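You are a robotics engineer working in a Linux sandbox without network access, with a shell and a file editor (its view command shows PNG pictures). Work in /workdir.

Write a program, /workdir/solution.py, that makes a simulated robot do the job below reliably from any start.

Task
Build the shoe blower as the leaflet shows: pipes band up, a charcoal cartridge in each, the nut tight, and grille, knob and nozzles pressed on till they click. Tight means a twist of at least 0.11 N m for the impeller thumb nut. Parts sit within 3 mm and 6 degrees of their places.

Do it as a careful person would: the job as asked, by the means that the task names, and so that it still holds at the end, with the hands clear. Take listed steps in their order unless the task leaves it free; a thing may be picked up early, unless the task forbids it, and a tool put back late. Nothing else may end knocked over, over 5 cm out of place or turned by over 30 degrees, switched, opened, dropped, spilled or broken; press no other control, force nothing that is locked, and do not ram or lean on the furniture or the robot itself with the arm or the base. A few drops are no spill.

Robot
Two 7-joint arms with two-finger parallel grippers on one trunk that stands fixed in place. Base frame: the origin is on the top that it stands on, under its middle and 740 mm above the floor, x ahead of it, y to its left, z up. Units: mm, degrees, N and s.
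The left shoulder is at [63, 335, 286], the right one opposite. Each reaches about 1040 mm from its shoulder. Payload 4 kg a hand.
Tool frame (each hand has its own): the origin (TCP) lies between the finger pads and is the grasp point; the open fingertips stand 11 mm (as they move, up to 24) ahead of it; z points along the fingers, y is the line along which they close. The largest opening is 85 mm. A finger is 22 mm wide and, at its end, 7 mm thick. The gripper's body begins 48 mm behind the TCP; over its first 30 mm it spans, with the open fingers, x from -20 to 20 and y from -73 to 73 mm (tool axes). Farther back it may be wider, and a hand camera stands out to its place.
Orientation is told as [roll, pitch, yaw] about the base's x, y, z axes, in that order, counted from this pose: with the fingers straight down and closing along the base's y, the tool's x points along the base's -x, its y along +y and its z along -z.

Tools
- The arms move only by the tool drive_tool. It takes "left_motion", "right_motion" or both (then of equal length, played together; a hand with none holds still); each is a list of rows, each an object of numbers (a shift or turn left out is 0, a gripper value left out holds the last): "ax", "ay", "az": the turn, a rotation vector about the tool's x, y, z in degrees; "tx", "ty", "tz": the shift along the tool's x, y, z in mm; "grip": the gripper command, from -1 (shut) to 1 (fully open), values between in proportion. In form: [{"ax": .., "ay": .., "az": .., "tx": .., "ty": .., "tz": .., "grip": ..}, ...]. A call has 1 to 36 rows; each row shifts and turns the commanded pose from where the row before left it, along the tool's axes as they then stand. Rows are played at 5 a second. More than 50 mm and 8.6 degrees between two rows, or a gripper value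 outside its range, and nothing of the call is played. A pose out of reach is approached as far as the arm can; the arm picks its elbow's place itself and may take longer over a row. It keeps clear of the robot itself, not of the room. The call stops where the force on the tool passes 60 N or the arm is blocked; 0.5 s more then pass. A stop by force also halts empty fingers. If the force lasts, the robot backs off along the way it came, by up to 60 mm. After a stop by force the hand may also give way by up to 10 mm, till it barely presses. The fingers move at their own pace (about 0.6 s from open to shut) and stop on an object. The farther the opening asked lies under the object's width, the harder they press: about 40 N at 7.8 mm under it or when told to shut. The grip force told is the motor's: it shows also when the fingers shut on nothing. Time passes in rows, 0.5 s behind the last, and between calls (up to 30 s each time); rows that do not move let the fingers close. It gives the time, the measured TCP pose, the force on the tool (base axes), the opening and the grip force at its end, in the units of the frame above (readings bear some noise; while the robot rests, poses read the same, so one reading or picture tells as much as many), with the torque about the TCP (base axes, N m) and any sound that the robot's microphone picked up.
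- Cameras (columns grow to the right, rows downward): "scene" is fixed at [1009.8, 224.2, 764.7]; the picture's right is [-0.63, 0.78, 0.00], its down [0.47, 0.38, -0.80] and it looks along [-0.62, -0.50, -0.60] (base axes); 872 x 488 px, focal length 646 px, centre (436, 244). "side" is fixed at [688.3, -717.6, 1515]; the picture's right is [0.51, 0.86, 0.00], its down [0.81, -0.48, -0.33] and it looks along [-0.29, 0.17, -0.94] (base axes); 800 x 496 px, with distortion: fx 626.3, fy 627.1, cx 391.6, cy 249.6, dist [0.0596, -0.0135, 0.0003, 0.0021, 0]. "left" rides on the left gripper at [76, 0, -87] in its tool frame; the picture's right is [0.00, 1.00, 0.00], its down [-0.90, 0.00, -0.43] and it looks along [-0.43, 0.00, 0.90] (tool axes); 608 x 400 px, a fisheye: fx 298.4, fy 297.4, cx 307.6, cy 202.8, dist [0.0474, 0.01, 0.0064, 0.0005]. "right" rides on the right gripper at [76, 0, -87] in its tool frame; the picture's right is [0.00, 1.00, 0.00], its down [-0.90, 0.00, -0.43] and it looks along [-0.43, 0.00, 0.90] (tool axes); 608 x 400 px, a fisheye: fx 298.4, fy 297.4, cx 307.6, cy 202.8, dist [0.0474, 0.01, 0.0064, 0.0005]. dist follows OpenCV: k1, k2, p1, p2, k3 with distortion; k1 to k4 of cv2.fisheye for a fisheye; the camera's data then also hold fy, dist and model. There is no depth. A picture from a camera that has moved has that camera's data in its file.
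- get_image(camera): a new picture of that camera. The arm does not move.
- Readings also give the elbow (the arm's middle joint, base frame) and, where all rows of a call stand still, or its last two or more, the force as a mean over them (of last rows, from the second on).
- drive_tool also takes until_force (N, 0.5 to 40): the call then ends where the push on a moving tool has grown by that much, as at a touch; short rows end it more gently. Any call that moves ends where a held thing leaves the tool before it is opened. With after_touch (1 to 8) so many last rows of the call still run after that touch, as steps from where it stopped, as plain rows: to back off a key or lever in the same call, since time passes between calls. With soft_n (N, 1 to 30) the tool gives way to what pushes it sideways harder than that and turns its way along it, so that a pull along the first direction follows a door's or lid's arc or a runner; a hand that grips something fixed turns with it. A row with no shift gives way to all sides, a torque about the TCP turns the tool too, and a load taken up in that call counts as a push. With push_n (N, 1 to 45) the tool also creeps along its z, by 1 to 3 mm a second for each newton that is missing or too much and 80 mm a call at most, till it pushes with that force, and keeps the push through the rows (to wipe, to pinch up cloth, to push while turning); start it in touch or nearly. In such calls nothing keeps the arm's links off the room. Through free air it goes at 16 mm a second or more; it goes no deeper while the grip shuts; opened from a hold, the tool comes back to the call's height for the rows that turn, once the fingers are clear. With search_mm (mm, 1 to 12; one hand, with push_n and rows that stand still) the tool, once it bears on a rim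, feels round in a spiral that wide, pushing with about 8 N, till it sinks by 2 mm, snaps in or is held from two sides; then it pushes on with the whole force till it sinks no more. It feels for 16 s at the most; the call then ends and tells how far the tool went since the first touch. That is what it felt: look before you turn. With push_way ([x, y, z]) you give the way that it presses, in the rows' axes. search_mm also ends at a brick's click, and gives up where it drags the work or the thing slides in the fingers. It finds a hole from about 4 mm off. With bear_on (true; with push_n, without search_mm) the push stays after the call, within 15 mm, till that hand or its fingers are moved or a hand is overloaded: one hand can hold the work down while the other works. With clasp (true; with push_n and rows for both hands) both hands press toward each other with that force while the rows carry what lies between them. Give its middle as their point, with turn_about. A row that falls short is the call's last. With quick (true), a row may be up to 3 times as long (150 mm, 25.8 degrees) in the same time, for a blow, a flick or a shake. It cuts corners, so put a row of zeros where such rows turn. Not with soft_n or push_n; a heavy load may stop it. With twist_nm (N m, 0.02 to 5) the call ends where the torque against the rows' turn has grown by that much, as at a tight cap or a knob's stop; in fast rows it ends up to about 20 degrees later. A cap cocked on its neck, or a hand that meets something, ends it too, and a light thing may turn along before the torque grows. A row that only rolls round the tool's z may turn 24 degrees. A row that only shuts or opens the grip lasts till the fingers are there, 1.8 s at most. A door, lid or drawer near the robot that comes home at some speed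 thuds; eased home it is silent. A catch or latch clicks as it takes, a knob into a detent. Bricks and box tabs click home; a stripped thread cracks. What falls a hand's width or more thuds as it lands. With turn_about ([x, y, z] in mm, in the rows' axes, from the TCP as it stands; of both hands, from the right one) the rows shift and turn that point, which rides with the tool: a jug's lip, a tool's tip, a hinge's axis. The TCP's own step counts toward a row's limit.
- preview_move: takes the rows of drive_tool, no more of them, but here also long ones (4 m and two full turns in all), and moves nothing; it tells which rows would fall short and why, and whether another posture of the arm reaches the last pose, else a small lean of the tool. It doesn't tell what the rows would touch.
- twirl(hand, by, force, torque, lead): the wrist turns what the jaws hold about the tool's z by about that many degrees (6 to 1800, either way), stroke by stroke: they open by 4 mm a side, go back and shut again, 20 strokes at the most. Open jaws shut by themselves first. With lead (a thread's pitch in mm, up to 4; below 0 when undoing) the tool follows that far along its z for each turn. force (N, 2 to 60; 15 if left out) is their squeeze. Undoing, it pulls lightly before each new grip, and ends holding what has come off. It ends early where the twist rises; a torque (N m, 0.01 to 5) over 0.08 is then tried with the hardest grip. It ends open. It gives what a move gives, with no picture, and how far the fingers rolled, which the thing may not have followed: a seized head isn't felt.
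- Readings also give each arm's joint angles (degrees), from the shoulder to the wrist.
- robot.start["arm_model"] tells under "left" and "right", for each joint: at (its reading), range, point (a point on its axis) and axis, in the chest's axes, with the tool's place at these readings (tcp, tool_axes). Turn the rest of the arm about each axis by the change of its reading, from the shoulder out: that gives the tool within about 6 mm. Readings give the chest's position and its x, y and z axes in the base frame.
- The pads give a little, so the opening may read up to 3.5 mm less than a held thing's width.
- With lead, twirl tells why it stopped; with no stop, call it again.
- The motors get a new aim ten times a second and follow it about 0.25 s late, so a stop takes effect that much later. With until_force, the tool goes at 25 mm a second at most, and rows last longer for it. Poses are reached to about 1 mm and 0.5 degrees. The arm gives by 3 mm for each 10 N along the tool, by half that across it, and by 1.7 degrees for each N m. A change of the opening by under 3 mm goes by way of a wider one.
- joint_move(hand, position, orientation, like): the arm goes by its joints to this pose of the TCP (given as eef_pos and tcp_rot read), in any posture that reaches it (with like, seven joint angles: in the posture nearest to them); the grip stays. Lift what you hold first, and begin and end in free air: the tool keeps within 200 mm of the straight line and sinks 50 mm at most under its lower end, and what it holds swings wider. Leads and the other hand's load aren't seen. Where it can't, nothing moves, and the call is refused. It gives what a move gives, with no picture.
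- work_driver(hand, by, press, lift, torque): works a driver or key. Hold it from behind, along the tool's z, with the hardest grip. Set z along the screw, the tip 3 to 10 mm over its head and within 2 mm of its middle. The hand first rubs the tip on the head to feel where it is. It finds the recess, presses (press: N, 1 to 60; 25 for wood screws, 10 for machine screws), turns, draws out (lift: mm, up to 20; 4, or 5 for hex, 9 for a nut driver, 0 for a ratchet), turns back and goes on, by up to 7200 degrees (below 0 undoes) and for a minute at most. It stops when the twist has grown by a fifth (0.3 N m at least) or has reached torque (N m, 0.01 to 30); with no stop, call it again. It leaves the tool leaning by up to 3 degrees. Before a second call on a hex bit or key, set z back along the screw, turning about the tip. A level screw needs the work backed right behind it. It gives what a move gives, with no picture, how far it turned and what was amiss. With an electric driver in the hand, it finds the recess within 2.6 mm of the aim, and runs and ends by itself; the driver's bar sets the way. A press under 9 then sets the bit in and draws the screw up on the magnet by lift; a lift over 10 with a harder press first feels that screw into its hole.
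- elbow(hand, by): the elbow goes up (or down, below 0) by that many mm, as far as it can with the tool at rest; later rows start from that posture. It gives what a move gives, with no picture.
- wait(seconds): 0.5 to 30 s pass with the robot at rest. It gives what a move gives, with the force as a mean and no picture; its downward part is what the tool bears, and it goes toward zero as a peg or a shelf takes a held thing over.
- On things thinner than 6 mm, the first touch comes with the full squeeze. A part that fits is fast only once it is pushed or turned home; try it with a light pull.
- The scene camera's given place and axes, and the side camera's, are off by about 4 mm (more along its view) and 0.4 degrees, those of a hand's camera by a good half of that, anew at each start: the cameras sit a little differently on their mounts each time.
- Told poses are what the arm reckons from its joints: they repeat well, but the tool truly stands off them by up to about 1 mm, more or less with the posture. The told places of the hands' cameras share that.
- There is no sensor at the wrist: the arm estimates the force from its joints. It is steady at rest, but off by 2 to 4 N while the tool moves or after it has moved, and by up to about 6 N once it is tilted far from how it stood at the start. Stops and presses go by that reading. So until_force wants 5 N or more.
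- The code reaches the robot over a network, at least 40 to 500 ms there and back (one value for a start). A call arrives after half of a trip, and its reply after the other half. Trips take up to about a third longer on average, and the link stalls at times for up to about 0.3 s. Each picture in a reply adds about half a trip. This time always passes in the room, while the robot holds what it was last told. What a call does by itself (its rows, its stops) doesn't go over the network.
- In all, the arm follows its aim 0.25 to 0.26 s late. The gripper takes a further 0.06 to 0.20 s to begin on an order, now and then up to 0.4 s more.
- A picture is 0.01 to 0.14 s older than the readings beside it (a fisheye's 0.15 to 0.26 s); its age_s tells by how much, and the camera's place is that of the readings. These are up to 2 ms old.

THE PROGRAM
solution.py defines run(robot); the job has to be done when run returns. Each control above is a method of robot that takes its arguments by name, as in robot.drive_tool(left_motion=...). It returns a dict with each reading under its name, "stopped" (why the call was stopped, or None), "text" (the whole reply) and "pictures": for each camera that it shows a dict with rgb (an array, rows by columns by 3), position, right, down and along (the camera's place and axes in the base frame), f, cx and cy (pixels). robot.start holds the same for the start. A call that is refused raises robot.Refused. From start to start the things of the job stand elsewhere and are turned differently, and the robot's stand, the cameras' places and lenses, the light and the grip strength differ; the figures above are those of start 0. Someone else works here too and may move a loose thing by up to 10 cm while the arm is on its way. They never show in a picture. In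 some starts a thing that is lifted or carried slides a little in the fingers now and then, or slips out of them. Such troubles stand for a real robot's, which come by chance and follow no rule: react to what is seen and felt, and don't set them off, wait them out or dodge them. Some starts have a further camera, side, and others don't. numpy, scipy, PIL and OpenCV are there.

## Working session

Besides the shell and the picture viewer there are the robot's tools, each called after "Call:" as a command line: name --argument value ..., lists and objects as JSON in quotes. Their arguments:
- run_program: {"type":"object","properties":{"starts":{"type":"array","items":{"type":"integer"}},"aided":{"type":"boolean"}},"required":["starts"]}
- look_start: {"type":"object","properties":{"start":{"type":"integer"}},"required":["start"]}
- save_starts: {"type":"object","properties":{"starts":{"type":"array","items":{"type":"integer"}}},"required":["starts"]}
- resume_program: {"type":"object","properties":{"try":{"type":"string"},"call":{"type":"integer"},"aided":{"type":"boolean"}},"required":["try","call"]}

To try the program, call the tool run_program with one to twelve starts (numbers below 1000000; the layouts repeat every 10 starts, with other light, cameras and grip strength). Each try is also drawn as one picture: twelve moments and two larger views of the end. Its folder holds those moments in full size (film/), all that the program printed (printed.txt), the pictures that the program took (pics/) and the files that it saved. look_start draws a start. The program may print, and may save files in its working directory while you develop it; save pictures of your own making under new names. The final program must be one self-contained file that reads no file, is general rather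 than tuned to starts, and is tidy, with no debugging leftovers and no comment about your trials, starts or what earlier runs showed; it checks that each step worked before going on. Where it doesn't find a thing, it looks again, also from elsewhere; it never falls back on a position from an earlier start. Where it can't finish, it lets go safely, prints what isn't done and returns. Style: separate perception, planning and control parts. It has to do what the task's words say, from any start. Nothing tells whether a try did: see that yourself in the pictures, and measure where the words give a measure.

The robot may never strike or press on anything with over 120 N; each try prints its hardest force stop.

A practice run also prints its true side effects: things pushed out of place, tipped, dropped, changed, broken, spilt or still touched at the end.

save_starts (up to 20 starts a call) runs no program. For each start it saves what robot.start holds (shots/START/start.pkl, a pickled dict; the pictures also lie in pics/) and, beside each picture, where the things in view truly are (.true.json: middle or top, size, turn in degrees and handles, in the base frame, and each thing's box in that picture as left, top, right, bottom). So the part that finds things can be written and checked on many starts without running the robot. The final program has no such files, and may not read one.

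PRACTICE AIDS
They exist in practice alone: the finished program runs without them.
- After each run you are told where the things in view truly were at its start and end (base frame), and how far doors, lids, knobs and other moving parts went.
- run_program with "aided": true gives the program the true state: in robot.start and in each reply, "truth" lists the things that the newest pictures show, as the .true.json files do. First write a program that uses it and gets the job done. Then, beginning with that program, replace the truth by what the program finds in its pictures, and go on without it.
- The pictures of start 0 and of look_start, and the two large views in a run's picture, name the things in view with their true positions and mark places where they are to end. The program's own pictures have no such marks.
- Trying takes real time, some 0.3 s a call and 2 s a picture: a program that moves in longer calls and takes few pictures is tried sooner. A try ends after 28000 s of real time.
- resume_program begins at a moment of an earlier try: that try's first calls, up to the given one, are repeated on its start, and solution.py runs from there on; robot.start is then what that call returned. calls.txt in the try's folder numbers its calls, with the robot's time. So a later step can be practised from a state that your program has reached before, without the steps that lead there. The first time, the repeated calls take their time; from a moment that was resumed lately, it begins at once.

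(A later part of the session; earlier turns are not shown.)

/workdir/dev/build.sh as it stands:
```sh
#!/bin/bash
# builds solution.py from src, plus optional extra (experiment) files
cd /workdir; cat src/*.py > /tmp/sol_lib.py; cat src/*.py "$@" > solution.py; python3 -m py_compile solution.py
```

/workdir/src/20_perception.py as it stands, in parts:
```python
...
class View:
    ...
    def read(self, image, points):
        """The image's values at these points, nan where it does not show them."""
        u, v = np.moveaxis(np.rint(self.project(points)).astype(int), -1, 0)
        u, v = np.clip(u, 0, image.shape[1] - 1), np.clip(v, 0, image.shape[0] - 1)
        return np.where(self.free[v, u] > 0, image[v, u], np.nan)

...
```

```bash
cd /workdir; dev/build.sh dev/spy.py; python -c "import ast;ast.parse(open('solution.py').read())"; cp -r src bak/src_v3; sed -n 300,460p src/20_perception.py
```

```text
            state[loose] -= np.linalg.solve(slopes.T @ (slopes * weights[:, None]) + np.diag(prior),
                                            slopes.T @ (weights * errors) + prior * state[loose])
        errors = misfit(state)
    shown = sum(count for *_, count in traces)
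    return Fit(*posed(state), state[6:], (np.abs(errors) < 0.7).sum() / max(shown, 1),
               shown / max(sum(map(len, outlines)), 1))


def top_face(kind, feet):
    """Points all over the tops of parts that stand at these places."""
    return (feet[:, None] + (0.6 * kind.shoulder + 0.4 * kind.height) * UP
            + np.vstack([radius * circle(16) for radius in kind.face]))


def colour_match(view, kind, feet):
    """How well the colours on and around each of these places suit a part that stands there."""
    around, own, faces = circle(16), view.colours[kind.colour], top_face(kind, feet)
    face, tops = share(view.read(own, faces)), faces.mean(1, keepdims=True)
    margin = 2.0 + 0.008 * np.linalg.norm(view.at - tops, axis=2, keepdims=True)
    nearer = (view.at - feet) @ around.T > kind.radius + margin[..., 0]
    beyond = np.where(nearer[..., None], feet[:, None], tops) + (kind.radius + margin) * around
    on_wood = share(view.read(view.colours["wood"], beyond), 0.3)
    way = (view.at - feet) * (1, 1, 0)
    distance = np.linalg.norm(way, axis=1)
    overhead = distance - kind.radius < 0.25 * (view.at[2] - tops[:, 0, 2])

    def wall(image, heights):
        return view.read(image, (feet + kind.radius * way / distance[:, None])[:, None] + np.outer(heights, UP))

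    if kind is PIPE:
        band = share(wall(view.colours["teal"], np.linspace(106, 110, 5)))
        body = share(wall(own, (30, 50, 70, 90, 100, 122)), 0.7)
        return face * np.where(overhead, np.maximum(ramp(on_wood, 0.2, 0.6), band), ramp(band, 0, 0.5) * body)
    if kind is CARTRIDGE:
        light = np.nan_to_num(wall(view.tones[..., 2], (34.5, 36, 37.5, 22)))
        face = face * np.where(overhead, 0.8, ramp(light[:, :3].max(1) - light[:, 3], 0.3, 0.6))
    if kind is NOZZLE:
        face = face * (1 - ramp(np.median(np.nan_to_num(view.read(view.grain, faces)), axis=1), 0.045, 0.09))
    return face * (1 - share(view.read(own, beyond), 0.3)) * ramp(on_wood, 0.15, 0.55)


def strongest(view, outline_of, at, axes, shifts, tilts=(0.0,)):
    """Of these shifts along a thing's axes and tilts about its y, the pose with the strongest edges."""
    outline = outline_of((view.at - at) @ axes)
    _, across = pictured(view, outline, at, axes)
    waist, poses = outline[:, 2].mean() * UP, []
    shifts = np.array(list(product(*shifts)), float) @ axes.T
    for tilt in tilts:
        frame = axes @ turn("y", tilt)
        feet = at + (axes - frame) @ waist + shifts
        points = feet + (outline[:, :3] @ frame.T)[:, None]
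        strength = view.edge_strength(view.project(points), across, outline[:, 9])
        scores = np.nansum(np.sqrt(np.clip(strength, 0, 25)) * view.read(view.free, points), axis=0)
        poses.append((scores.max(), feet[scores.argmax()], frame))
    return max(poses, key=lambda pose: pose[0])[1:]


def measure_part(view, kind, at, reach, sunk=0.0):
    """Fits an upright part that stands within reach of this foot."""
    outline, steps = partial(part_outline, kind, sunk=sunk), np.linspace(-reach, reach, 15)
    at, axes = strongest(view, outline, at, np.eye(3), (steps, steps, [0]))
    return fit([view], outline, at, axes, (10, 10, 0.3, 0, 0, 0), (2.5, 1.5, 1.5))


class Hold:
    """A part in the fingers, whose y lies along their closing. It is followed from picture to picture."""

    def __init__(self, kind, view, foot, axes, opening):
        self.kind, self.origin, self.opening = kind, foot, opening
        model = partial(part_outline, kind, narrowed=opening / (2 * kind.radius) if kind.squash else 1.0)
        foot, axes = strongest(view, model, foot, axes, (np.linspace(-1.5, 1.5, 11), np.linspace(-2.4, 2.4, 17), [0]))
        found = fit([view], model, foot, axes, (5, 5, 0.3, 0, 0, 0), (2.5, 1.5, 1.5))
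        self.edges, pixels, _, _ = trace(view, model((view.at - found.at) @ axes), found.at, axes, 1.5)
        depths = np.linalg.norm(found.at + self.edges[:, :3] @ axes.T - view.at, axis=1, keepdims=True)
        self.edges[:, :3] = (view.at + depths * view.rays(pixels) - found.at) @ axes
        self._keep(view, found)

    def outline(self, _eye):
        """Its edges just as they showed when it was gripped."""
        return self.edges

    @property
    def tilt(self):
        """How far its top leans toward the camera's side."""
        return np.degrees(np.arctan2(-self.axes[2, 0], self.axes[2, 2]))

    def _keep(self, view, found):
        """Keeps its pose in a view and its looks in the picture, and takes it out of that view."""
        self.foot, self.axes = found.at, found.axes
        self.in_view = (found.at - view.at) @ view.axes, view.axes.T @ found.axes
        free = view.free.copy()
        view.hide_part(self.kind, self.foot, self.axes)
        self.pixels = np.nonzero(free[:-8] > view.free[:-8])
        self.looks = view.texture[self.pixels]

    def _shifted(self, view):
        """Whether it looks more like itself two or more pixels up or down the picture."""
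        (rows, columns), shifts = self.pixels, np.arange(-8, 9)
        likeness = (view.texture[rows + shifts[:, None], columns] * self.looks).sum((1, 2))
        return abs(shifts[likeness.argmax()]) >= 2

    def track(self, view):
        """Finds the part in a new view, where it may have slid or tilted, and takes it out of that view."""
        self.foot, self.axes = view.at + view.axes @ self.in_view[0], view.axes @ self.in_view[1]
        best = fit([view], self.outline, self.foot, self.axes, (0.01, 0.01, 0, 0, 0, 0), (1.5,))
        if self._shifted(view) or (self.kind is PIPE and best.support < 0.75):
            along, down, none = np.arange(-12, 12, 0.5), np.arange(-16, 8, 0.8), np.zeros(1)
            for xs, tilts in ((none, none), (along, none), (along, np.arange(-24, 25, 2))):
                foot, axes = strongest(view, self.outline, self.foot, self.axes, (xs, none, down), tilts)
                slid = fit([view], self.outline, foot, axes, (xs.max(), 2, 5, 0, tilts.max(), 0), (2.5, 1.5, 1.5))
                best = slid if slid.support > max(best.support + 0.15, 0.5) else best
            self._keep(view, best)
        else:
            view.hide_part(self.kind, self.foot, self.axes)


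def find_kind(view, kind):
    """The parts of one kind that a view shows upright, as they are laid out."""
    rows, columns = np.nonzero(view.free[::2, ::2])
    feet = view.lift(2.0 * np.column_stack([columns, rows]), kind.foot + kind.shoulder) - kind.shoulder * UP
    drop = view.at[2] - kind.foot - kind.height
    feet = feet[np.linalg.norm((feet - view.at)[:, :2], axis=1) < 1.3 * drop]
    probes = feet[:, None] + kind.shoulder * UP + kind.face[-1] * circle(6)
    feet = feet[share(view.read(view.colours[kind.colour], probes)) > 0.55]
    scores = colour_match(view, kind, feet)
    parts = []
    for _ in range(12):
        if len(feet) == 0 or scores.max() < 0.45:
            break
        at, score = feet[scores.argmax()], scores.max()
        scores = scores * (np.linalg.norm(feet - at, axis=1) > kind.radius)
        found = measure_part(view, kind, at, 4.5)
        if found.support > 0.35 and found.seen > 0.7:
            parts.append(Part(kind, point(found.at, kind.foot), 2 * score * min(found.support + 0.3, 1) - 1))
    return parts


def find_parts(view, base, columns):
    """The upright parts that a view shows beside the base; each spot goes to the kind that suits it best."""
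    kept = []
    for part in sorted((p for kind in KINDS for p in find_kind(view, kind)), key=lambda p: -p.score):
        top = part.at + part.kind.shoulder * UP
        sight = np.linspace(top, view.at, 100)
        covered = blocked(view.at, np.array([top, top + 3 * UP]), columns + [p.column for p in kept]).any()
        if part.score > 0 and not covered and base.distance(sight).min() > 0 and base.distance(part.at) > 5:
            kept.append(part)
    return kept


def search_base(view):
    """The likeliest place of the base in a view: a pale oblong with a dark fan on it."""
    cell, half = 3.0, 260
    steps = cell * np.arange(-half, half + 1)
    grid = np.stack(np.meshgrid(view.at[0] + steps, view.at[1] + steps, 0.0), -1)[:, :, 0]
    pale = view.read(view.colours["pale"], grid + DECK_Z * UP)
    clear = np.fmax(1 - pale, 1 - view.read(view.colours["pale"], grid))
    maps = [np.nan_to_num(2 * layer - 1).astype(np.float32) for layer in (pale, clear, 1 - pale)]
    corners = np.array([(1, 1), (-1, 1), (-1, -1), (1, -1), (1, 1)])

    def border(grow):
        ends = corners * (DECK_HALF + grow)
```

Call:
run_program --starts '[100,101,102,103,104,105,106,107,108,109,110,111]'

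```text
start 100: the program ran to its end; ended at 859 s after 502 calls; force stops 0; side effects: none; picture: runs/024_start100/film.png
truly, at the start (base frame, mm): blower base middle [235.0, -328.0, 45.0], turned 81.0 degrees; fan impeller middle [375.0, -553.0, 9.0], turned 103.0 degrees; fan cowl middle [293.0, -548.0, 23.0], turned 105.0 degrees; filter pad middle [233.0, -662.0, 7.0], turned 87.0 degrees; air pipe middle [194.0, -91.0, 75.0], turned 118.0 degrees; charcoal cartridge middle [379.0, -132.0, 20.0], turned 97.0 degrees; air pipe middle [164.0, -34.0, 75.0], turned 118.0 degrees; charcoal cartridge middle [379.0, -36.0, 20.0], turned 117.0 degrees; air pipe middle [133.0, 23.0, 75.0], turned 118.0 degrees; charcoal cartridge middle [394.0, 40.0, 20.0], turned 100.0 degrees; air pipe middle [102.0, 80.0, 75.0], turned 118.0 degrees; charcoal cartridge middle [437.0, 47.0, 20.0], turned 83.0 degrees; impeller thumb nut middle [442.0, -547.0, 6.0], turned 109.0 degrees; intake grille middle [183.0, -566.0, 7.0], turned 89.0 degrees; timer knob middle [141.0, -649.0, 9.0], turned 97.0 degrees; air nozzle middle [272.0, -119.0, 22.0], turned 77.0 degrees
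truly, at the end (base frame, mm): blower base middle [235.0, -328.0, 45.0], turned 81.0 degrees; fan impeller middle [267.0, -379.0, 70.0], turned 124.0 degrees; fan cowl middle [267.0, -379.0, 81.0], turned 135.0 degrees; filter pad middle [266.0, -378.0, 106.0], turned 137.0 degrees; air pipe middle [207.0, -205.0, 123.0], turned 98.0 degrees; charcoal cartridge middle [171.0, -436.0, 182.0], turned 20.0 degrees; air pipe middle [195.0, -281.0, 123.0], turned 77.0 degrees; charcoal cartridge middle [183.0, -359.0, 182.0], turned 63.0 degrees; air pipe middle [170.0, -436.0, 123.0], turned -3.0 degrees; charcoal cartridge middle [196.0, -281.0, 182.0], turned 41.0 degrees; air pipe middle [183.0, -359.0, 123.0], turned -19.0 degrees; charcoal cartridge middle [207.0, -205.0, 182.0], turned 83.0 degrees; impeller thumb nut middle [266.0, -379.0, 85.0], turned 107.0 degrees; intake grille middle [267.0, -379.0, 111.0], turned 138.0 degrees; timer knob middle [287.0, -250.0, 69.0], turned -169.0 degrees; air nozzle middle [207.0, -205.0, 200.0], turned 13.0 degrees

start 101: the program ran to its end; ended at 777 s after 470 calls; force stops 0; side effects: none; picture: runs/024_start101/film.png
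truly, at the start (base frame, mm): blower base middle [337.0, -346.0, 45.0], turned 72.0 degrees; fan impeller middle [426.0, -564.0, 9.0], turned 75.0 degrees; fan cowl middle [331.0, -578.0, 23.0], turned 78.0 degrees; filter pad middle [455.0, -668.0, 7.0], turned 117.0 degrees; air pipe middle [158.0, -243.0, 75.0], turned 102.0 degrees; charcoal cartridge middle [494.0, -120.0, 20.0], turned 83.0 degrees; air pipe middle [145.0, -179.0, 75.0], turned 102.0 degrees; charcoal cartridge middle [462.0, -64.0, 20.0], turned 56.0 degrees; air pipe middle [131.0, -116.0, 75.0], turned 102.0 degrees; charcoal cartridge middle [415.0, -94.0, 20.0], turned 102.0 degrees; air pipe middle [117.0, -52.0, 75.0], turned 102.0 degrees; charcoal cartridge middle [429.0, 23.0, 20.0], turned 84.0 degrees; impeller thumb nut middle [394.0, -668.0, 6.0], turned 84.0 degrees; intake grille middle [247.0, -565.0, 7.0], turned 90.0 degrees; timer knob middle [181.0, -556.0, 9.0], turned 88.0 degrees; air nozzle middle [231.0, -76.0, 22.0], turned 87.0 degrees
truly, at the end (base frame, mm): blower base middle [338.0, -346.0, 45.0], turned 72.0 degrees; fan impeller middle [361.0, -401.0, 70.0], turned 93.0 degrees; fan cowl middle [361.0, -401.0, 81.0], turned 127.0 degrees; filter pad middle [361.0, -401.0, 106.0], turned 143.0 degrees; air pipe middle [328.0, -221.0, 123.0], turned 85.0 degrees; charcoal cartridge middle [258.0, -444.0, 182.0], turned 28.0 degrees; air pipe middle [305.0, -294.0, 123.0], turned 60.0 degrees; charcoal cartridge middle [305.0, -294.0, 182.0], turned 34.0 degrees; air pipe middle [281.0, -369.0, 123.0], turned 51.0 degrees; charcoal cartridge middle [328.0, -221.0, 182.0], turned 91.0 degrees; air pipe middle [258.0, -443.0, 123.0], turned -10.0 degrees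; charcoal cartridge middle [281.0, -369.0, 182.0], turned 31.0 degrees; impeller thumb nut middle [361.0, -401.0, 85.0], turned 86.0 degrees; intake grille middle [361.0, -401.0, 111.0], turned 138.0 degrees; timer knob middle [400.0, -277.0, 69.0], turned 158.0 degrees; air nozzle middle [328.0, -221.0, 200.0], turned 64.0 degrees

start 102: the program ran to its end; ended at 929 s after 514 calls; force stops 0; side effects: none; picture: runs/024_start102/film.png
truly, at the start (base frame, mm): blower base middle [318.0, -355.0, 45.0], turned 81.0 degrees; fan impeller middle [476.0, -447.0, 9.0], turned 108.0 degrees; fan cowl middle [353.0, -575.0, 23.0], turned 91.0 degrees; filter pad middle [396.0, -692.0, 7.0], turned 107.0 degrees; air pipe middle [93.0, -184.0, 75.0], turned 70.0 degrees; charcoal cartridge middle [382.0, -140.0, 20.0], turned 74.0 degrees; air pipe middle [115.0, -123.0, 75.0], turned 70.0 degrees; charcoal cartridge middle [329.0, -98.0, 20.0], turned 100.0 degrees; air pipe middle [137.0, -62.0, 75.0], turned 70.0 degrees; charcoal cartridge middle [487.0, 9.0, 20.0], turned 101.0 degrees; air pipe middle [158.0, 0.0, 75.0], turned 70.0 degrees; charcoal cartridge middle [416.0, -5.0, 20.0], turned 59.0 degrees; impeller thumb nut middle [468.0, -636.0, 6.0], turned 123.0 degrees; intake grille middle [243.0, -568.0, 7.0], turned 88.0 degrees; timer knob middle [266.0, -706.0, 9.0], turned 123.0 degrees; air nozzle middle [243.0, -87.0, 22.0], turned 103.0 degrees
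truly, at the end (base frame, mm): blower base middle [318.0, -355.0, 45.0], turned 81.0 degrees; fan impeller middle [349.0, -406.0, 70.0], turned 110.0 degrees; fan cowl middle [349.0, -405.0, 81.0], turned 136.0 degrees; filter pad middle [350.0, -405.0, 106.0], turned 139.0 degrees; air pipe middle [290.0, -232.0, 123.0], turned 16.0 degrees; charcoal cartridge middle [290.0, -232.0, 182.0], turned 67.0 degrees; air pipe middle [277.0, -309.0, 123.0], turned 21.0 degrees; charcoal cartridge middle [266.0, -387.0, 182.0], turned 44.0 degrees; air pipe middle [265.0, -387.0, 123.0], turned -49.0 degrees; charcoal cartridge middle [278.0, -309.0, 182.0], turned 69.0 degrees; air pipe middle [253.0, -463.0, 123.0], turned -37.0 degrees; charcoal cartridge middle [253.0, -462.0, 182.0], turned -17.0 degrees; impeller thumb nut middle [349.0, -405.0, 85.0], turned 126.0 degrees; intake grille middle [349.0, -405.0, 111.0], turned 146.0 degrees; timer knob middle [369.0, -277.0, 69.0], turned -165.0 degrees; air nozzle middle [253.0, -463.0, 200.0], turned 15.0 degrees

start 103: the program ran to its end; ended at 831 s after 518 calls; force stops 0; side effects: none; picture: runs/024_start103/film.png
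truly, at the start (base frame, mm): blower base middle [296.0, -327.0, 45.0], turned 92.0 degrees; fan impeller middle [467.0, -505.0, 9.0], turned 107.0 degrees; fan cowl middle [356.0, -563.0, 23.0], turned 105.0 degrees; filter pad middle [369.0, -685.0, 7.0], turned 68.0 degrees; air pipe middle [176.0, -114.0, 75.0], turned 112.0 degrees; charcoal cartridge middle [357.0, -58.0, 20.0], turned 87.0 degrees; air pipe middle [151.0, -54.0, 75.0], turned 112.0 degrees; charcoal cartridge middle [498.0, -95.0, 20.0], turned 87.0 degrees; air pipe middle [126.0, 6.0, 75.0], turned 112.0 degrees; charcoal cartridge middle [350.0, -111.0, 20.0], turned 66.0 degrees; air pipe middle [102.0, 66.0, 75.0], turned 112.0 degrees; charcoal cartridge middle [400.0, 91.0, 20.0], turned 118.0 degrees; impeller thumb nut middle [450.0, -592.0, 6.0], turned 80.0 degrees; intake grille middle [238.0, -597.0, 7.0], turned 87.0 degrees; timer knob middle [174.0, -619.0, 9.0], turned 86.0 degrees; air nozzle middle [444.0, -190.0, 22.0], turned 57.0 degrees
truly, at the end (base frame, mm): blower base middle [296.0, -327.0, 45.0], turned 92.0 degrees; fan impeller middle [336.0, -370.0, 70.0], turned 122.0 degrees; fan cowl middle [335.0, -371.0, 81.0], turned 134.0 degrees; filter pad middle [336.0, -370.0, 106.0], turned 114.0 degrees; air pipe middle [245.0, -212.0, 123.0], turned 93.0 degrees; charcoal cartridge middle [251.0, -367.0, 182.0], turned 34.0 degrees; air pipe middle [247.0, -289.0, 123.0], turned 84.0 degrees; charcoal cartridge middle [248.0, -289.0, 182.0], turned 72.0 degrees; air pipe middle [250.0, -367.0, 123.0], turned -2.0 degrees; charcoal cartridge middle [245.0, -211.0, 182.0], turned -8.0 degrees; air pipe middle [252.0, -445.0, 123.0], turned 13.0 degrees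; charcoal cartridge middle [252.0, -445.0, 182.0], turned 36.0 degrees; impeller thumb nut middle [336.0, -371.0, 85.0], turned 85.0 degrees; intake grille middle [335.0, -371.0, 111.0], turned 115.0 degrees; timer knob middle [332.0, -241.0, 69.0], turned 173.0 degrees; air nozzle middle [250.0, -367.0, 200.0], turned -4.0 degrees

start 104: the program ran to its end; ended at 955 s after 490 calls; force stops 0; side effects: none; picture: runs/024_start104/film.png
truly, at the start (base frame, mm): blower base middle [241.0, -339.0, 45.0], turned 81.0 degrees; fan impeller middle [400.0, -567.0, 9.0], turned 97.0 degrees; fan cowl middle [301.0, -564.0, 23.0], turned 64.0 degrees; filter pad middle [290.0, -678.0, 7.0], turned 94.0 degrees; air pipe middle [119.0, -79.0, 75.0], turned 80.0 degrees; charcoal cartridge middle [450.0, -199.0, 20.0], turned 85.0 degrees; air pipe middle [130.0, -15.0, 75.0], turned 80.0 degrees; charcoal cartridge middle [396.0, -60.0, 20.0], turned 87.0 degrees; air pipe middle [141.0, 49.0, 75.0], turned 80.0 degrees; charcoal cartridge middle [442.0, -29.0, 20.0], turned 109.0 degrees; air pipe middle [153.0, 113.0, 75.0], turned 80.0 degrees; charcoal cartridge middle [354.0, 49.0, 20.0], turned 91.0 degrees; impeller thumb nut middle [382.0, -627.0, 6.0], turned 73.0 degrees; intake grille middle [186.0, -569.0, 7.0], turned 102.0 degrees; timer knob middle [110.0, -561.0, 9.0], turned 83.0 degrees; air nozzle middle [305.0, -129.0, 22.0], turned 76.0 degrees
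truly, at the end (base frame, mm): blower base middle [240.0, -339.0, 45.0], turned 80.0 degrees; fan impeller middle [272.0, -390.0, 70.0], turned 126.0 degrees; fan cowl middle [271.0, -390.0, 81.0], turned 92.0 degrees; filter pad middle [271.0, -389.0, 106.0], turned 136.0 degrees; air pipe middle [213.0, -216.0, 123.0], turned 40.0 degrees; charcoal cartridge middle [174.0, -446.0, 182.0], turned 21.0 degrees; air pipe middle [201.0, -293.0, 123.0], turned 28.0 degrees; charcoal cartridge middle [200.0, -294.0, 182.0], turned 63.0 degrees; air pipe middle [188.0, -369.0, 123.0], turned -55.0 degrees; charcoal cartridge middle [188.0, -369.0, 182.0], turned 53.0 degrees; air pipe middle [174.0, -446.0, 123.0], turned -43.0 degrees; charcoal cartridge middle [214.0, -216.0, 182.0], turned 85.0 degrees; impeller thumb nut middle [271.0, -390.0, 85.0], turned 78.0 degrees; intake grille middle [271.0, -390.0, 111.0], turned 148.0 degrees; timer knob middle [293.0, -262.0, 69.0], turned 177.0 degrees; air nozzle middle [201.0, -293.0, 200.0], turned 52.0 degrees

start 105: the program ran to its end; ended at 880 s after 487 calls; force stops 0; side effects: none; picture: runs/024_start105/film.png
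truly, at the start (base frame, mm): blower base middle [248.0, -334.0, 45.0], turned 102.0 degrees; fan impeller middle [382.0, -558.0, 9.0], turned 56.0 degrees; fan cowl middle [292.0, -552.0, 23.0], turned 80.0 degrees; filter pad middle [414.0, -656.0, 7.0], turned 67.0 degrees; air pipe middle [136.0, -107.0, 75.0], turned 90.0 degrees; charcoal cartridge middle [420.0, -110.0, 20.0], turned 60.0 degrees; air pipe middle [135.0, -42.0, 75.0], turned 90.0 degrees; charcoal cartridge middle [269.0, -8.0, 20.0], turned 95.0 degrees; air pipe middle [135.0, 23.0, 75.0], turned 90.0 degrees; charcoal cartridge middle [371.0, -72.0, 20.0], turned 118.0 degrees; air pipe middle [135.0, 88.0, 75.0], turned 90.0 degrees; charcoal cartridge middle [339.0, 22.0, 20.0], turned 59.0 degrees; impeller thumb nut middle [451.0, -556.0, 6.0], turned 87.0 degrees; intake grille middle [135.0, -576.0, 7.0], turned 90.0 degrees; timer knob middle [107.0, -654.0, 9.0], turned 100.0 degrees; air nozzle middle [400.0, -246.0, 22.0], turned 105.0 degrees
truly, at the end (base frame, mm): blower base middle [248.0, -334.0, 45.0], turned 102.0 degrees; fan impeller middle [295.0, -370.0, 70.0], turned 81.0 degrees; fan cowl middle [295.0, -370.0, 81.0], turned 115.0 degrees; filter pad middle [295.0, -370.0, 106.0], turned 100.0 degrees; air pipe middle [210.0, -381.0, 123.0], turned -10.0 degrees; charcoal cartridge middle [179.0, -229.0, 182.0], turned 69.0 degrees; air pipe middle [179.0, -229.0, 123.0], turned 65.0 degrees; charcoal cartridge middle [195.0, -305.0, 182.0], turned 50.0 degrees; air pipe middle [194.0, -305.0, 123.0], turned -17.0 degrees; charcoal cartridge middle [226.0, -458.0, 182.0], turned 41.0 degrees; air pipe middle [225.0, -458.0, 123.0], turned -26.0 degrees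; charcoal cartridge middle [210.0, -381.0, 182.0], turned -11.0 degrees; impeller thumb nut middle [295.0, -370.0, 85.0], turned 84.0 degrees; intake grille middle [295.0, -370.0, 111.0], turned 153.0 degrees; timer knob middle [269.0, -243.0, 69.0], turned -156.0 degrees; air nozzle middle [225.0, -458.0, 200.0], turned 53.0 degrees

start 106: the program ran to its end; ended at 789 s after 470 calls; force stops 0; side effects: none; picture: runs/024_start106/film.png
truly, at the start (base frame, mm): blower base middle [245.0, -337.0, 45.0], turned 91.0 degrees; fan impeller middle [424.0, -560.0, 9.0], turned 96.0 degrees; fan cowl middle [310.0, -572.0, 23.0], turned 99.0 degrees; filter pad middle [308.0, -679.0, 7.0], turned 93.0 degrees; air pipe middle [195.0, -96.0, 75.0], turned 101.0 degrees; charcoal cartridge middle [343.0, -125.0, 20.0], turned 102.0 degrees; air pipe middle [183.0, -32.0, 75.0], turned 101.0 degrees; charcoal cartridge middle [383.0, -30.0, 20.0], turned 89.0 degrees; air pipe middle [171.0, 32.0, 75.0], turned 101.0 degrees; charcoal cartridge middle [439.0, 1.0, 20.0], turned 123.0 degrees; air pipe middle [159.0, 96.0, 75.0], turned 101.0 degrees; charcoal cartridge middle [399.0, 46.0, 20.0], turned 94.0 degrees; impeller thumb nut middle [393.0, -654.0, 6.0], turned 107.0 degrees; intake grille middle [198.0, -541.0, 7.0], turned 91.0 degrees; timer knob middle [222.0, -651.0, 9.0], turned 104.0 degrees; air nozzle middle [397.0, -201.0, 22.0], turned 75.0 degrees
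truly, at the end (base frame, mm): blower base middle [245.0, -337.0, 45.0], turned 91.0 degrees; fan impeller middle [285.0, -381.0, 70.0], turned 115.0 degrees; fan cowl middle [285.0, -381.0, 81.0], turned 129.0 degrees; filter pad middle [286.0, -381.0, 106.0], turned 136.0 degrees; air pipe middle [196.0, -221.0, 123.0], turned 80.0 degrees; charcoal cartridge middle [200.0, -377.0, 182.0], turned 48.0 degrees; air pipe middle [198.0, -298.0, 123.0], turned 66.0 degrees; charcoal cartridge middle [196.0, -220.0, 182.0], turned 85.0 degrees; air pipe middle [199.0, -377.0, 123.0], turned -21.0 degrees; charcoal cartridge middle [198.0, -298.0, 182.0], turned 95.0 degrees; air pipe middle [201.0, -454.0, 123.0], turned -18.0 degrees; charcoal cartridge middle [201.0, -454.0, 182.0], turned 3.0 degrees; impeller thumb nut middle [285.0, -381.0, 85.0], turned 136.0 degrees; intake grille middle [285.0, -381.0, 111.0], turned 154.0 degrees; timer knob middle [282.0, -251.0, 69.0], turned -173.0 degrees; air nozzle middle [201.0, -454.0, 200.0], turned 7.0 degrees

start 107: the program ran to its end; ended at 968 s after 500 calls; force stops 0; side effects: none; picture: runs/024_start107/film.png
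truly, at the start (base frame, mm): blower base middle [443.0, -175.0, 45.0], turned 132.0 degrees; fan impeller middle [680.0, -240.0, 9.0], turned 120.0 degrees; fan cowl middle [599.0, -315.0, 23.0], turned 126.0 degrees; filter pad middle [523.0, -409.0, 7.0], turned 128.0 degrees; air pipe middle [242.0, -166.0, 75.0], turned 143.0 degrees; charcoal cartridge middle [318.0, -28.0, 20.0], turned 150.0 degrees; air pipe middle [190.0, -127.0, 75.0], turned 143.0 degrees; charcoal cartridge middle [326.0, 49.0, 20.0], turned 110.0 degrees; air pipe middle [139.0, -88.0, 75.0], turned 143.0 degrees; charcoal cartridge middle [276.0, 140.0, 20.0], turned 114.0 degrees; air pipe middle [87.0, -49.0, 75.0], turned 143.0 degrees; charcoal cartridge middle [131.0, 107.0, 20.0], turned 111.0 degrees; impeller thumb nut middle [697.0, -314.0, 6.0], turned 112.0 degrees; intake grille middle [413.0, -368.0, 7.0], turned 119.0 degrees; timer knob middle [447.0, -447.0, 9.0], turned 150.0 degrees; air nozzle middle [249.0, -59.0, 22.0], turned 122.0 degrees
truly, at the end (base frame, mm): blower base middle [442.0, -175.0, 45.0], turned 132.0 degrees; fan impeller middle [502.0, -182.0, 70.0], turned 129.0 degrees; fan cowl middle [502.0, -182.0, 81.0], turned 173.0 degrees; filter pad middle [502.0, -181.0, 106.0], turned 169.0 degrees; air pipe middle [381.0, -177.0, 123.0], turned 107.0 degrees; charcoal cartridge middle [329.0, -119.0, 182.0], turned 53.0 degrees; air pipe middle [434.0, -235.0, 123.0], turned 139.0 degrees; charcoal cartridge middle [487.0, -293.0, 182.0], turned 67.0 degrees; air pipe middle [487.0, -293.0, 123.0], turned 50.0 degrees; charcoal cartridge middle [381.0, -177.0, 182.0], turned 73.0 degrees; air pipe middle [329.0, -120.0, 123.0], turned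 166.0 degrees; charcoal cartridge middle [434.0, -235.0, 182.0], turned 44.0 degrees; impeller thumb nut middle [502.0, -182.0, 85.0], turned 106.0 degrees; intake grille middle [502.0, -182.0, 111.0], turned 124.0 degrees; timer knob middle [414.0, -86.0, 69.0], turned -159.0 degrees; air nozzle middle [329.0, -120.0, 200.0], turned 14.0 degrees

start 108: the program ran to its end; ended at 924 s after 599 calls; force stops 0; side effects: none; picture: runs/024_start108/film.png
truly, at the start (base frame, mm): blower base middle [258.0, -358.0, 45.0], turned 87.0 degrees; fan impeller middle [439.0, -501.0, 9.0], turned 97.0 degrees; fan cowl middle [297.0, -573.0, 23.0], turned 89.0 degrees; filter pad middle [403.0, -603.0, 7.0], turned 95.0 degrees; air pipe middle [167.0, -142.0, 75.0], turned 93.0 degrees; charcoal cartridge middle [417.0, -125.0, 20.0], turned 82.0 degrees; air pipe middle [164.0, -77.0, 75.0], turned 93.0 degrees; charcoal cartridge middle [366.0, -42.0, 20.0], turned 123.0 degrees; air pipe middle [161.0, -12.0, 75.0], turned 93.0 degrees; charcoal cartridge middle [442.0, 20.0, 20.0], turned 84.0 degrees; air pipe middle [158.0, 53.0, 75.0], turned 93.0 degrees; charcoal cartridge middle [421.0, 106.0, 20.0], turned 112.0 degrees; impeller thumb nut middle [355.0, -671.0, 6.0], turned 67.0 degrees; intake grille middle [213.0, -569.0, 7.0], turned 88.0 degrees; timer knob middle [188.0, -683.0, 9.0], turned 78.0 degrees; air nozzle middle [301.0, -120.0, 22.0], turned 59.0 degrees
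truly, at the end (base frame, mm): blower base middle [259.0, -358.0, 45.0], turned 87.0 degrees; fan impeller middle [296.0, -405.0, 70.0], turned 104.0 degrees; fan cowl middle [296.0, -405.0, 81.0], turned 137.0 degrees; filter pad middle [297.0, -405.0, 106.0], turned 117.0 degrees; air pipe middle [210.0, -395.0, 123.0], turned -11.0 degrees; charcoal cartridge middle [213.0, -317.0, 182.0], turned 62.0 degrees; air pipe middle [213.0, -317.0, 123.0], turned 51.0 degrees; charcoal cartridge middle [211.0, -395.0, 182.0], turned -92.0 degrees; air pipe middle [216.0, -239.0, 123.0], turned 59.0 degrees; charcoal cartridge middle [217.0, -239.0, 182.0], turned 72.0 degrees; air pipe middle [206.0, -473.0, 123.0], turned -27.0 degrees; charcoal cartridge middle [207.0, -473.0, 182.0], turned 19.0 degrees; impeller thumb nut middle [296.0, -405.0, 85.0], turned 65.0 degrees; intake grille middle [296.0, -405.0, 111.0], turned 148.0 degrees; timer knob middle [301.0, -275.0, 69.0], turned 160.0 degrees; air nozzle middle [210.0, -395.0, 200.0], turned -40.0 degrees

start 109: the program ran to its end; ended at 967 s after 548 calls; force stops 0; side effects: none; picture: runs/024_start109/film.png
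truly, at the start (base frame, mm): blower base middle [279.0, -354.0, 45.0], turned 84.0 degrees; fan impeller middle [465.0, -438.0, 9.0], turned 97.0 degrees; fan cowl middle [342.0, -565.0, 23.0], turned 90.0 degrees; filter pad middle [278.0, -669.0, 7.0], turned 90.0 degrees; air pipe middle [104.0, -197.0, 75.0], turned 83.0 degrees; charcoal cartridge middle [324.0, -118.0, 20.0], turned 116.0 degrees; air pipe middle [112.0, -133.0, 75.0], turned 83.0 degrees; charcoal cartridge middle [441.0, -57.0, 20.0], turned 51.0 degrees; air pipe middle [119.0, -68.0, 75.0], turned 83.0 degrees; charcoal cartridge middle [480.0, 18.0, 20.0], turned 59.0 degrees; air pipe middle [127.0, -4.0, 75.0], turned 83.0 degrees; charcoal cartridge middle [349.0, 23.0, 20.0], turned 100.0 degrees; impeller thumb nut middle [494.0, -606.0, 6.0], turned 94.0 degrees; intake grille middle [252.0, -579.0, 7.0], turned 92.0 degrees; timer knob middle [209.0, -648.0, 9.0], turned 65.0 degrees; air nozzle middle [431.0, -217.0, 22.0], turned 66.0 degrees
truly, at the end (base frame, mm): blower base middle [279.0, -354.0, 45.0], turned 84.0 degrees; fan impeller middle [313.0, -403.0, 70.0], turned 95.0 degrees; fan cowl middle [312.0, -404.0, 81.0], turned 114.0 degrees; filter pad middle [313.0, -404.0, 106.0], turned 135.0 degrees; air pipe middle [245.0, -233.0, 123.0], turned 40.0 degrees; charcoal cartridge middle [246.0, -232.0, 182.0], turned 105.0 degrees; air pipe middle [236.0, -310.0, 123.0], turned 44.0 degrees; charcoal cartridge middle [236.0, -310.0, 182.0], turned 22.0 degrees; air pipe middle [227.0, -387.0, 123.0], turned -43.0 degrees; charcoal cartridge middle [220.0, -465.0, 182.0], turned -12.0 degrees; air pipe middle [219.0, -465.0, 123.0], turned -35.0 degrees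; charcoal cartridge middle [228.0, -387.0, 182.0], turned 30.0 degrees; impeller thumb nut middle [312.0, -403.0, 85.0], turned 90.0 degrees; intake grille middle [312.0, -404.0, 111.0], turned 149.0 degrees; timer knob middle [327.0, -274.0, 69.0], turned -151.0 degrees; air nozzle middle [236.0, -310.0, 200.0], turned 85.0 degrees

start 110: the program ran to its end; ended at 1004 s after 516 calls; force stops 0; side effects: none; picture: runs/024_start110/film.png
truly, at the start (base frame, mm): blower base middle [235.0, -328.0, 45.0], turned 81.0 degrees; fan impeller middle [375.0, -553.0, 9.0], turned 103.0 degrees; fan cowl middle [293.0, -548.0, 23.0], turned 105.0 degrees; filter pad middle [233.0, -662.0, 7.0], turned 87.0 degrees; air pipe middle [194.0, -91.0, 75.0], turned 118.0 degrees; charcoal cartridge middle [379.0, -132.0, 20.0], turned 97.0 degrees; air pipe middle [164.0, -34.0, 75.0], turned 118.0 degrees; charcoal cartridge middle [379.0, -36.0, 20.0], turned 117.0 degrees; air pipe middle [133.0, 23.0, 75.0], turned 118.0 degrees; charcoal cartridge middle [394.0, 40.0, 20.0], turned 100.0 degrees; air pipe middle [102.0, 80.0, 75.0], turned 118.0 degrees; charcoal cartridge middle [437.0, 47.0, 20.0], turned 83.0 degrees; impeller thumb nut middle [442.0, -547.0, 6.0], turned 109.0 degrees; intake grille middle [182.0, -566.0, 7.0], turned 89.0 degrees; timer knob middle [141.0, -649.0, 9.0], turned 97.0 degrees; air nozzle middle [272.0, -119.0, 22.0], turned 77.0 degrees
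truly, at the end (base frame, mm): blower base middle [235.0, -328.0, 45.0], turned 81.0 degrees; fan impeller middle [267.0, -378.0, 70.0], turned 124.0 degrees; fan cowl middle [267.0, -379.0, 81.0], turned 135.0 degrees; filter pad middle [266.0, -379.0, 106.0], turned 137.0 degrees; air pipe middle [195.0, -282.0, 123.0], turned 67.0 degrees; charcoal cartridge middle [183.0, -359.0, 182.0], turned 52.0 degrees; air pipe middle [207.0, -205.0, 123.0], turned 88.0 degrees; charcoal cartridge middle [170.0, -436.0, 182.0], turned 30.0 degrees; air pipe middle [183.0, -359.0, 123.0], turned -13.0 degrees; charcoal cartridge middle [207.0, -206.0, 182.0], turned 91.0 degrees; air pipe middle [170.0, -435.0, 123.0], turned -10.0 degrees; charcoal cartridge middle [196.0, -282.0, 182.0], turned 68.0 degrees; impeller thumb nut middle [266.0, -379.0, 85.0], turned 103.0 degrees; intake grille middle [267.0, -379.0, 111.0], turned 138.0 degrees; timer knob middle [287.0, -250.0, 69.0], turned -167.0 degrees; air nozzle middle [208.0, -205.0, 201.0], turned 13.0 degrees

start 111: the program ran to its end; ended at 848 s after 462 calls; force stops 0; side effects: none; picture: runs/024_start111/film.png
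truly, at the start (base frame, mm): blower base middle [337.0, -346.0, 45.0], turned 72.0 degrees; fan impeller middle [426.0, -564.0, 9.0], turned 75.0 degrees; fan cowl middle [331.0, -578.0, 23.0], turned 78.0 degrees; filter pad middle [455.0, -668.0, 7.0], turned 117.0 degrees; air pipe middle [158.0, -243.0, 75.0], turned 102.0 degrees; charcoal cartridge middle [494.0, -120.0, 20.0], turned 83.0 degrees; air pipe middle [145.0, -179.0, 75.0], turned 102.0 degrees; charcoal cartridge middle [462.0, -64.0, 20.0], turned 56.0 degrees; air pipe middle [131.0, -116.0, 75.0], turned 102.0 degrees; charcoal cartridge middle [415.0, -94.0, 20.0], turned 102.0 degrees; air pipe middle [117.0, -52.0, 75.0], turned 102.0 degrees; charcoal cartridge middle [429.0, 23.0, 20.0], turned 84.0 degrees; impeller thumb nut middle [394.0, -668.0, 6.0], turned 84.0 degrees; intake grille middle [247.0, -565.0, 7.0], turned 90.0 degrees; timer knob middle [181.0, -556.0, 9.0], turned 88.0 degrees; air nozzle middle [231.0, -76.0, 22.0], turned 87.0 degrees
truly, at the end (base frame, mm): blower base middle [338.0, -346.0, 45.0], turned 72.0 degrees; fan impeller middle [361.0, -401.0, 70.0], turned 94.0 degrees; fan cowl middle [362.0, -401.0, 81.0], turned 126.0 degrees; filter pad middle [362.0, -402.0, 106.0], turned 142.0 degrees; air pipe middle [328.0, -221.0, 123.0], turned 83.0 degrees; charcoal cartridge middle [258.0, -444.0, 182.0], turned 26.0 degrees; air pipe middle [304.0, -295.0, 123.0], turned 60.0 degrees; charcoal cartridge middle [304.0, -295.0, 182.0], turned 30.0 degrees; air pipe middle [281.0, -369.0, 123.0], turned 50.0 degrees; charcoal cartridge middle [329.0, -221.0, 182.0], turned 90.0 degrees; air pipe middle [258.0, -443.0, 123.0], turned -6.0 degrees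; charcoal cartridge middle [281.0, -369.0, 182.0], turned 30.0 degrees; impeller thumb nut middle [361.0, -401.0, 85.0], turned 84.0 degrees; intake grille middle [362.0, -401.0, 111.0], turned 138.0 degrees; timer knob middle [401.0, -277.0, 69.0], turned 158.0 degrees; air nozzle middle [328.0, -221.0, 200.0], turned 63.0 degrees
```

```bash
cd /workdir; python dev/sum.py '024_*' | cut -c1-260; for d in runs/024_*; do echo $d snaps $(grep -c snap $d/log.txt) printed "$(cat $d/printed.txt | head -3)"; done; ls runs/024_start100 | grep -v pkl; ls runs/024_start100/film
```

```text
== 024_start100 ['END real 1747 cpu 49 pics 184'] [ 236.52 -328.14   -0.02] s0.97 v0.91 [-0.76 -1.5  -2.03 -0.14  0.09  0.07]
cart@116: !![118 Trouble the cartridge is not where it was seen]
nozz@147: L0/r0 9>188.3 9>188.1 9>182.9 15>178.5* chk s0.69 d0.7
== 024_start101 ['END real 1663 cpu 55 pics 174'] [ 338.9  -345.91   -0.13] s0.96 v0.91 [ 1.21  0.96 -4.62  0.17  0.09 -0.  ]
pipe@65: L0/r0 SLID@70 9>57.83 chk s0.82 d0.6
pipe@91: SLID@95 L16/r-0 SLID@97 9>57.83 chk s0.88 d0.9
cart@117: L0/r0 SLID@122 9>162.3 chk s0.90 d1.0
== 024_start102 ['END real 1816 cpu 61 pics 193'] [ 318.96 -355.03   -0.02] s0.94 v0.91 [-1.09 -0.62 -0.58 -0.23 -0.03  0.01]
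filt@37: L0/r0 9>99.63 chk s0.92 d2.0
knob@54: L0/r0 13>69.73 13>60.* chk s0.99 d0.4
pipe@83: L0/r0 SLID@89 SLID@90 SLID@91 9>80.54 9>58.6 chk s0.76 d0.7
nozz@140: L0/r0 9>187.5 9>187.1 9>182.6 15>178.* chk s0.72 d1.3
nozz@154: L0/r0 9>187.4 9>187.5 9>187.5 9>182.6 15>177.4* chk s0.81 d1.5
== 024_start103 ['END real 1733 cpu 54 pics 192'] [ 295.95 -326.55    0.03] s0.96 v0.91 [ 0.58 -1.74  0.05 -0.23 -0.01 -0.04]
nut@18: L0/r0 9>90.01 9>84.9 chk s0.66 d0.1 twT/1.0 twT/1.0
filt@40: L0/r0 !![44 Dropped it slipped out of the fingers]
pipe@72: L0/r-10 SLID@77 9>58.36 chk s0.82 d0.7
pipe@81: L0/r0 SLID@86 9>58.19 chk s0.78 d0.7
cart@118: !![121 Dropped it slipped out of the fingers]
nozz@158: L0/r0 9>188.2 9>188.0 9>181.9 15>178.2* chk s0.67 d0.6
== 024_start104 ['END real 1782 cpu 45 pics 179'] [ 240.79 -338.23    0.07] s0.96 v0.91 [ 0.41  0.15  1.5   0.1   0.03 -0.08]
nozz@141: L0/r0 9>187.7 9>187.3 9>181.3 15>177.8* chk s0.64 d0.8
== 024_start105 ['END real 1772 cpu 50 pics 181'] [ 249.69 -333.49   -0.06] s0.97 v0.91 [ 2.49  1.17 -2.78 -0.18  0.   -0.08]
nozz@134: L0/r0 9>188.0 9>187.8 9>182.7 15>178.0* chk s0.82 d0.8
== 024_start106 ['END real 1627 cpu 44 pics 173'] [ 246.24 -336.38   -0.13] s0.93 v0.91 [ 0.29 -0.09 -2.5  -0.27 -0.03 -0.05]
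nozz@162: L0/r0 SLID@167 9>187.4 9>181.7 15>177.7* chk s0.66 d1.1
== 024_start107 ['END real 1825 cpu 59 pics 188'] [ 444.54 -174.05    0.04] s0.93 v0.89 [ 3.98 -0.21 -0.55 -0.36  0.01 -0.04]
nut@19: L0/r0 SLID@24 9>89.55 9>84.77 chk s0.68 d0.2 twT/2.0 twT/1.0
knob@58: L0/r0 SLID@63 13>60.07* chk s0.97 d0.8
pipe@66: L0/r30 SLID@71 9>58.11 chk s0.79 d0.3
pipe@75: SLID@79 L0/r-50 SLID@80 9>58.58 chk s0.84 d0.5
nozz@158: L0/r0 9>187.9 9>186.9 9>181.5 15>177.9* chk s0.69 d0.5
== 024_start108 ['END real 1962 cpu 56 pics 218'] [ 260.01 -356.9     0.  ] s0.93 v0.91 [ 1.99  0.52  0.69  0.05  0.03 -0.  ]
nut@17: L0/r0 9>88.71 9>84.57 chk s0.72 d0.5 twT/14.0 twT/1.0
knob@54: L0/r0 13>71.05 13>69.67 13>60.36* chk s0.99 d0.4
pipe@84: SLID@88 L0/r0 9>57.97 chk s0.88 d0.6
cart@102: L0/r0 SLID@108 9>161.6 chk s0.79 d1.3
cart@110: L0/r0 !![114 Dropped it slipped out of the fingers]
nozz@147: L0/r0 9>187.5 9>187.9 9>182.0 15>178.0* chk s0.83 d0.2
nozz@174: L0/r10 9>187.5 9>187.7 9>187.7 9>187.7 9>187.6 9>190.3 9>187.6 9>187.8 9>187.5 9>187.6 9>182.1 15>177.8* chk s0.65 d0.6
nozz@204: L0/r0 9>187.8 9>187.8 9>183.1 15>178.0* chk s0.70 d0.7
== 024_start109 ['END real 1810 cpu 62 pics 191'] [ 278.32 -353.23   -0.05] s0.97 v0.92 [-0.3  -2.26 -2.65 -0.11 -0.1  -0.03]
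filt@39: !![42 Dropped it slipped out of the fingers]
knob@62: !![65 Dropped it slipped out of the fingers]
nozz@148: L0/r0 SLID@153 9>180.7 15>177.5* chk s0.64 d0.1
== 024_start110 ['END real 1820 cpu 46 pics 182'] [ 235.35 -327.69   -0.01] s0.97 v0.91 [ 0.63 -1.85 -1.52 -0.22  0.04  0.04]
knob@53: L0/r0 13>69.79 13>60.26* chk s1.00 d0.3
nozz@137: L0/r0 9>182.5 15>178.2* chk s0.52 d0.8
== 024_start111 ['END real 1624 cpu 43 pics 171'] [ 338.71 -347.23   -0.14] s0.91 v0.91 [-0.98  0.73 -4.97 -0.19 -0.01  0.02]
runs/024_start100 snaps 6 printed 
runs/024_start101 snaps 6 printed 
runs/024_start102 snaps 6 printed 
runs/024_start103 snaps 6 printed 
runs/024_start104 snaps 6 printed 
runs/024_start105 snaps 6 printed 
runs/024_start106 snaps 6 printed 
runs/024_start107 snaps 6 printed 
runs/024_start108 snaps 6 printed 
runs/024_start109 snaps 6 printed 
runs/024_start110 snaps 6 printed 
runs/024_start111 snaps 6 printed 
calls.txt
film
film.png
log.txt
pics
printed.txt
solution.py
00_0s.png
01_28s.png
02_68s.png
03_94s.png
04_133s.png
05_176s.png
06_264s.png
07_336s.png
08_472s.png
09_591s.png
10_779s.png
11_859s.png
```

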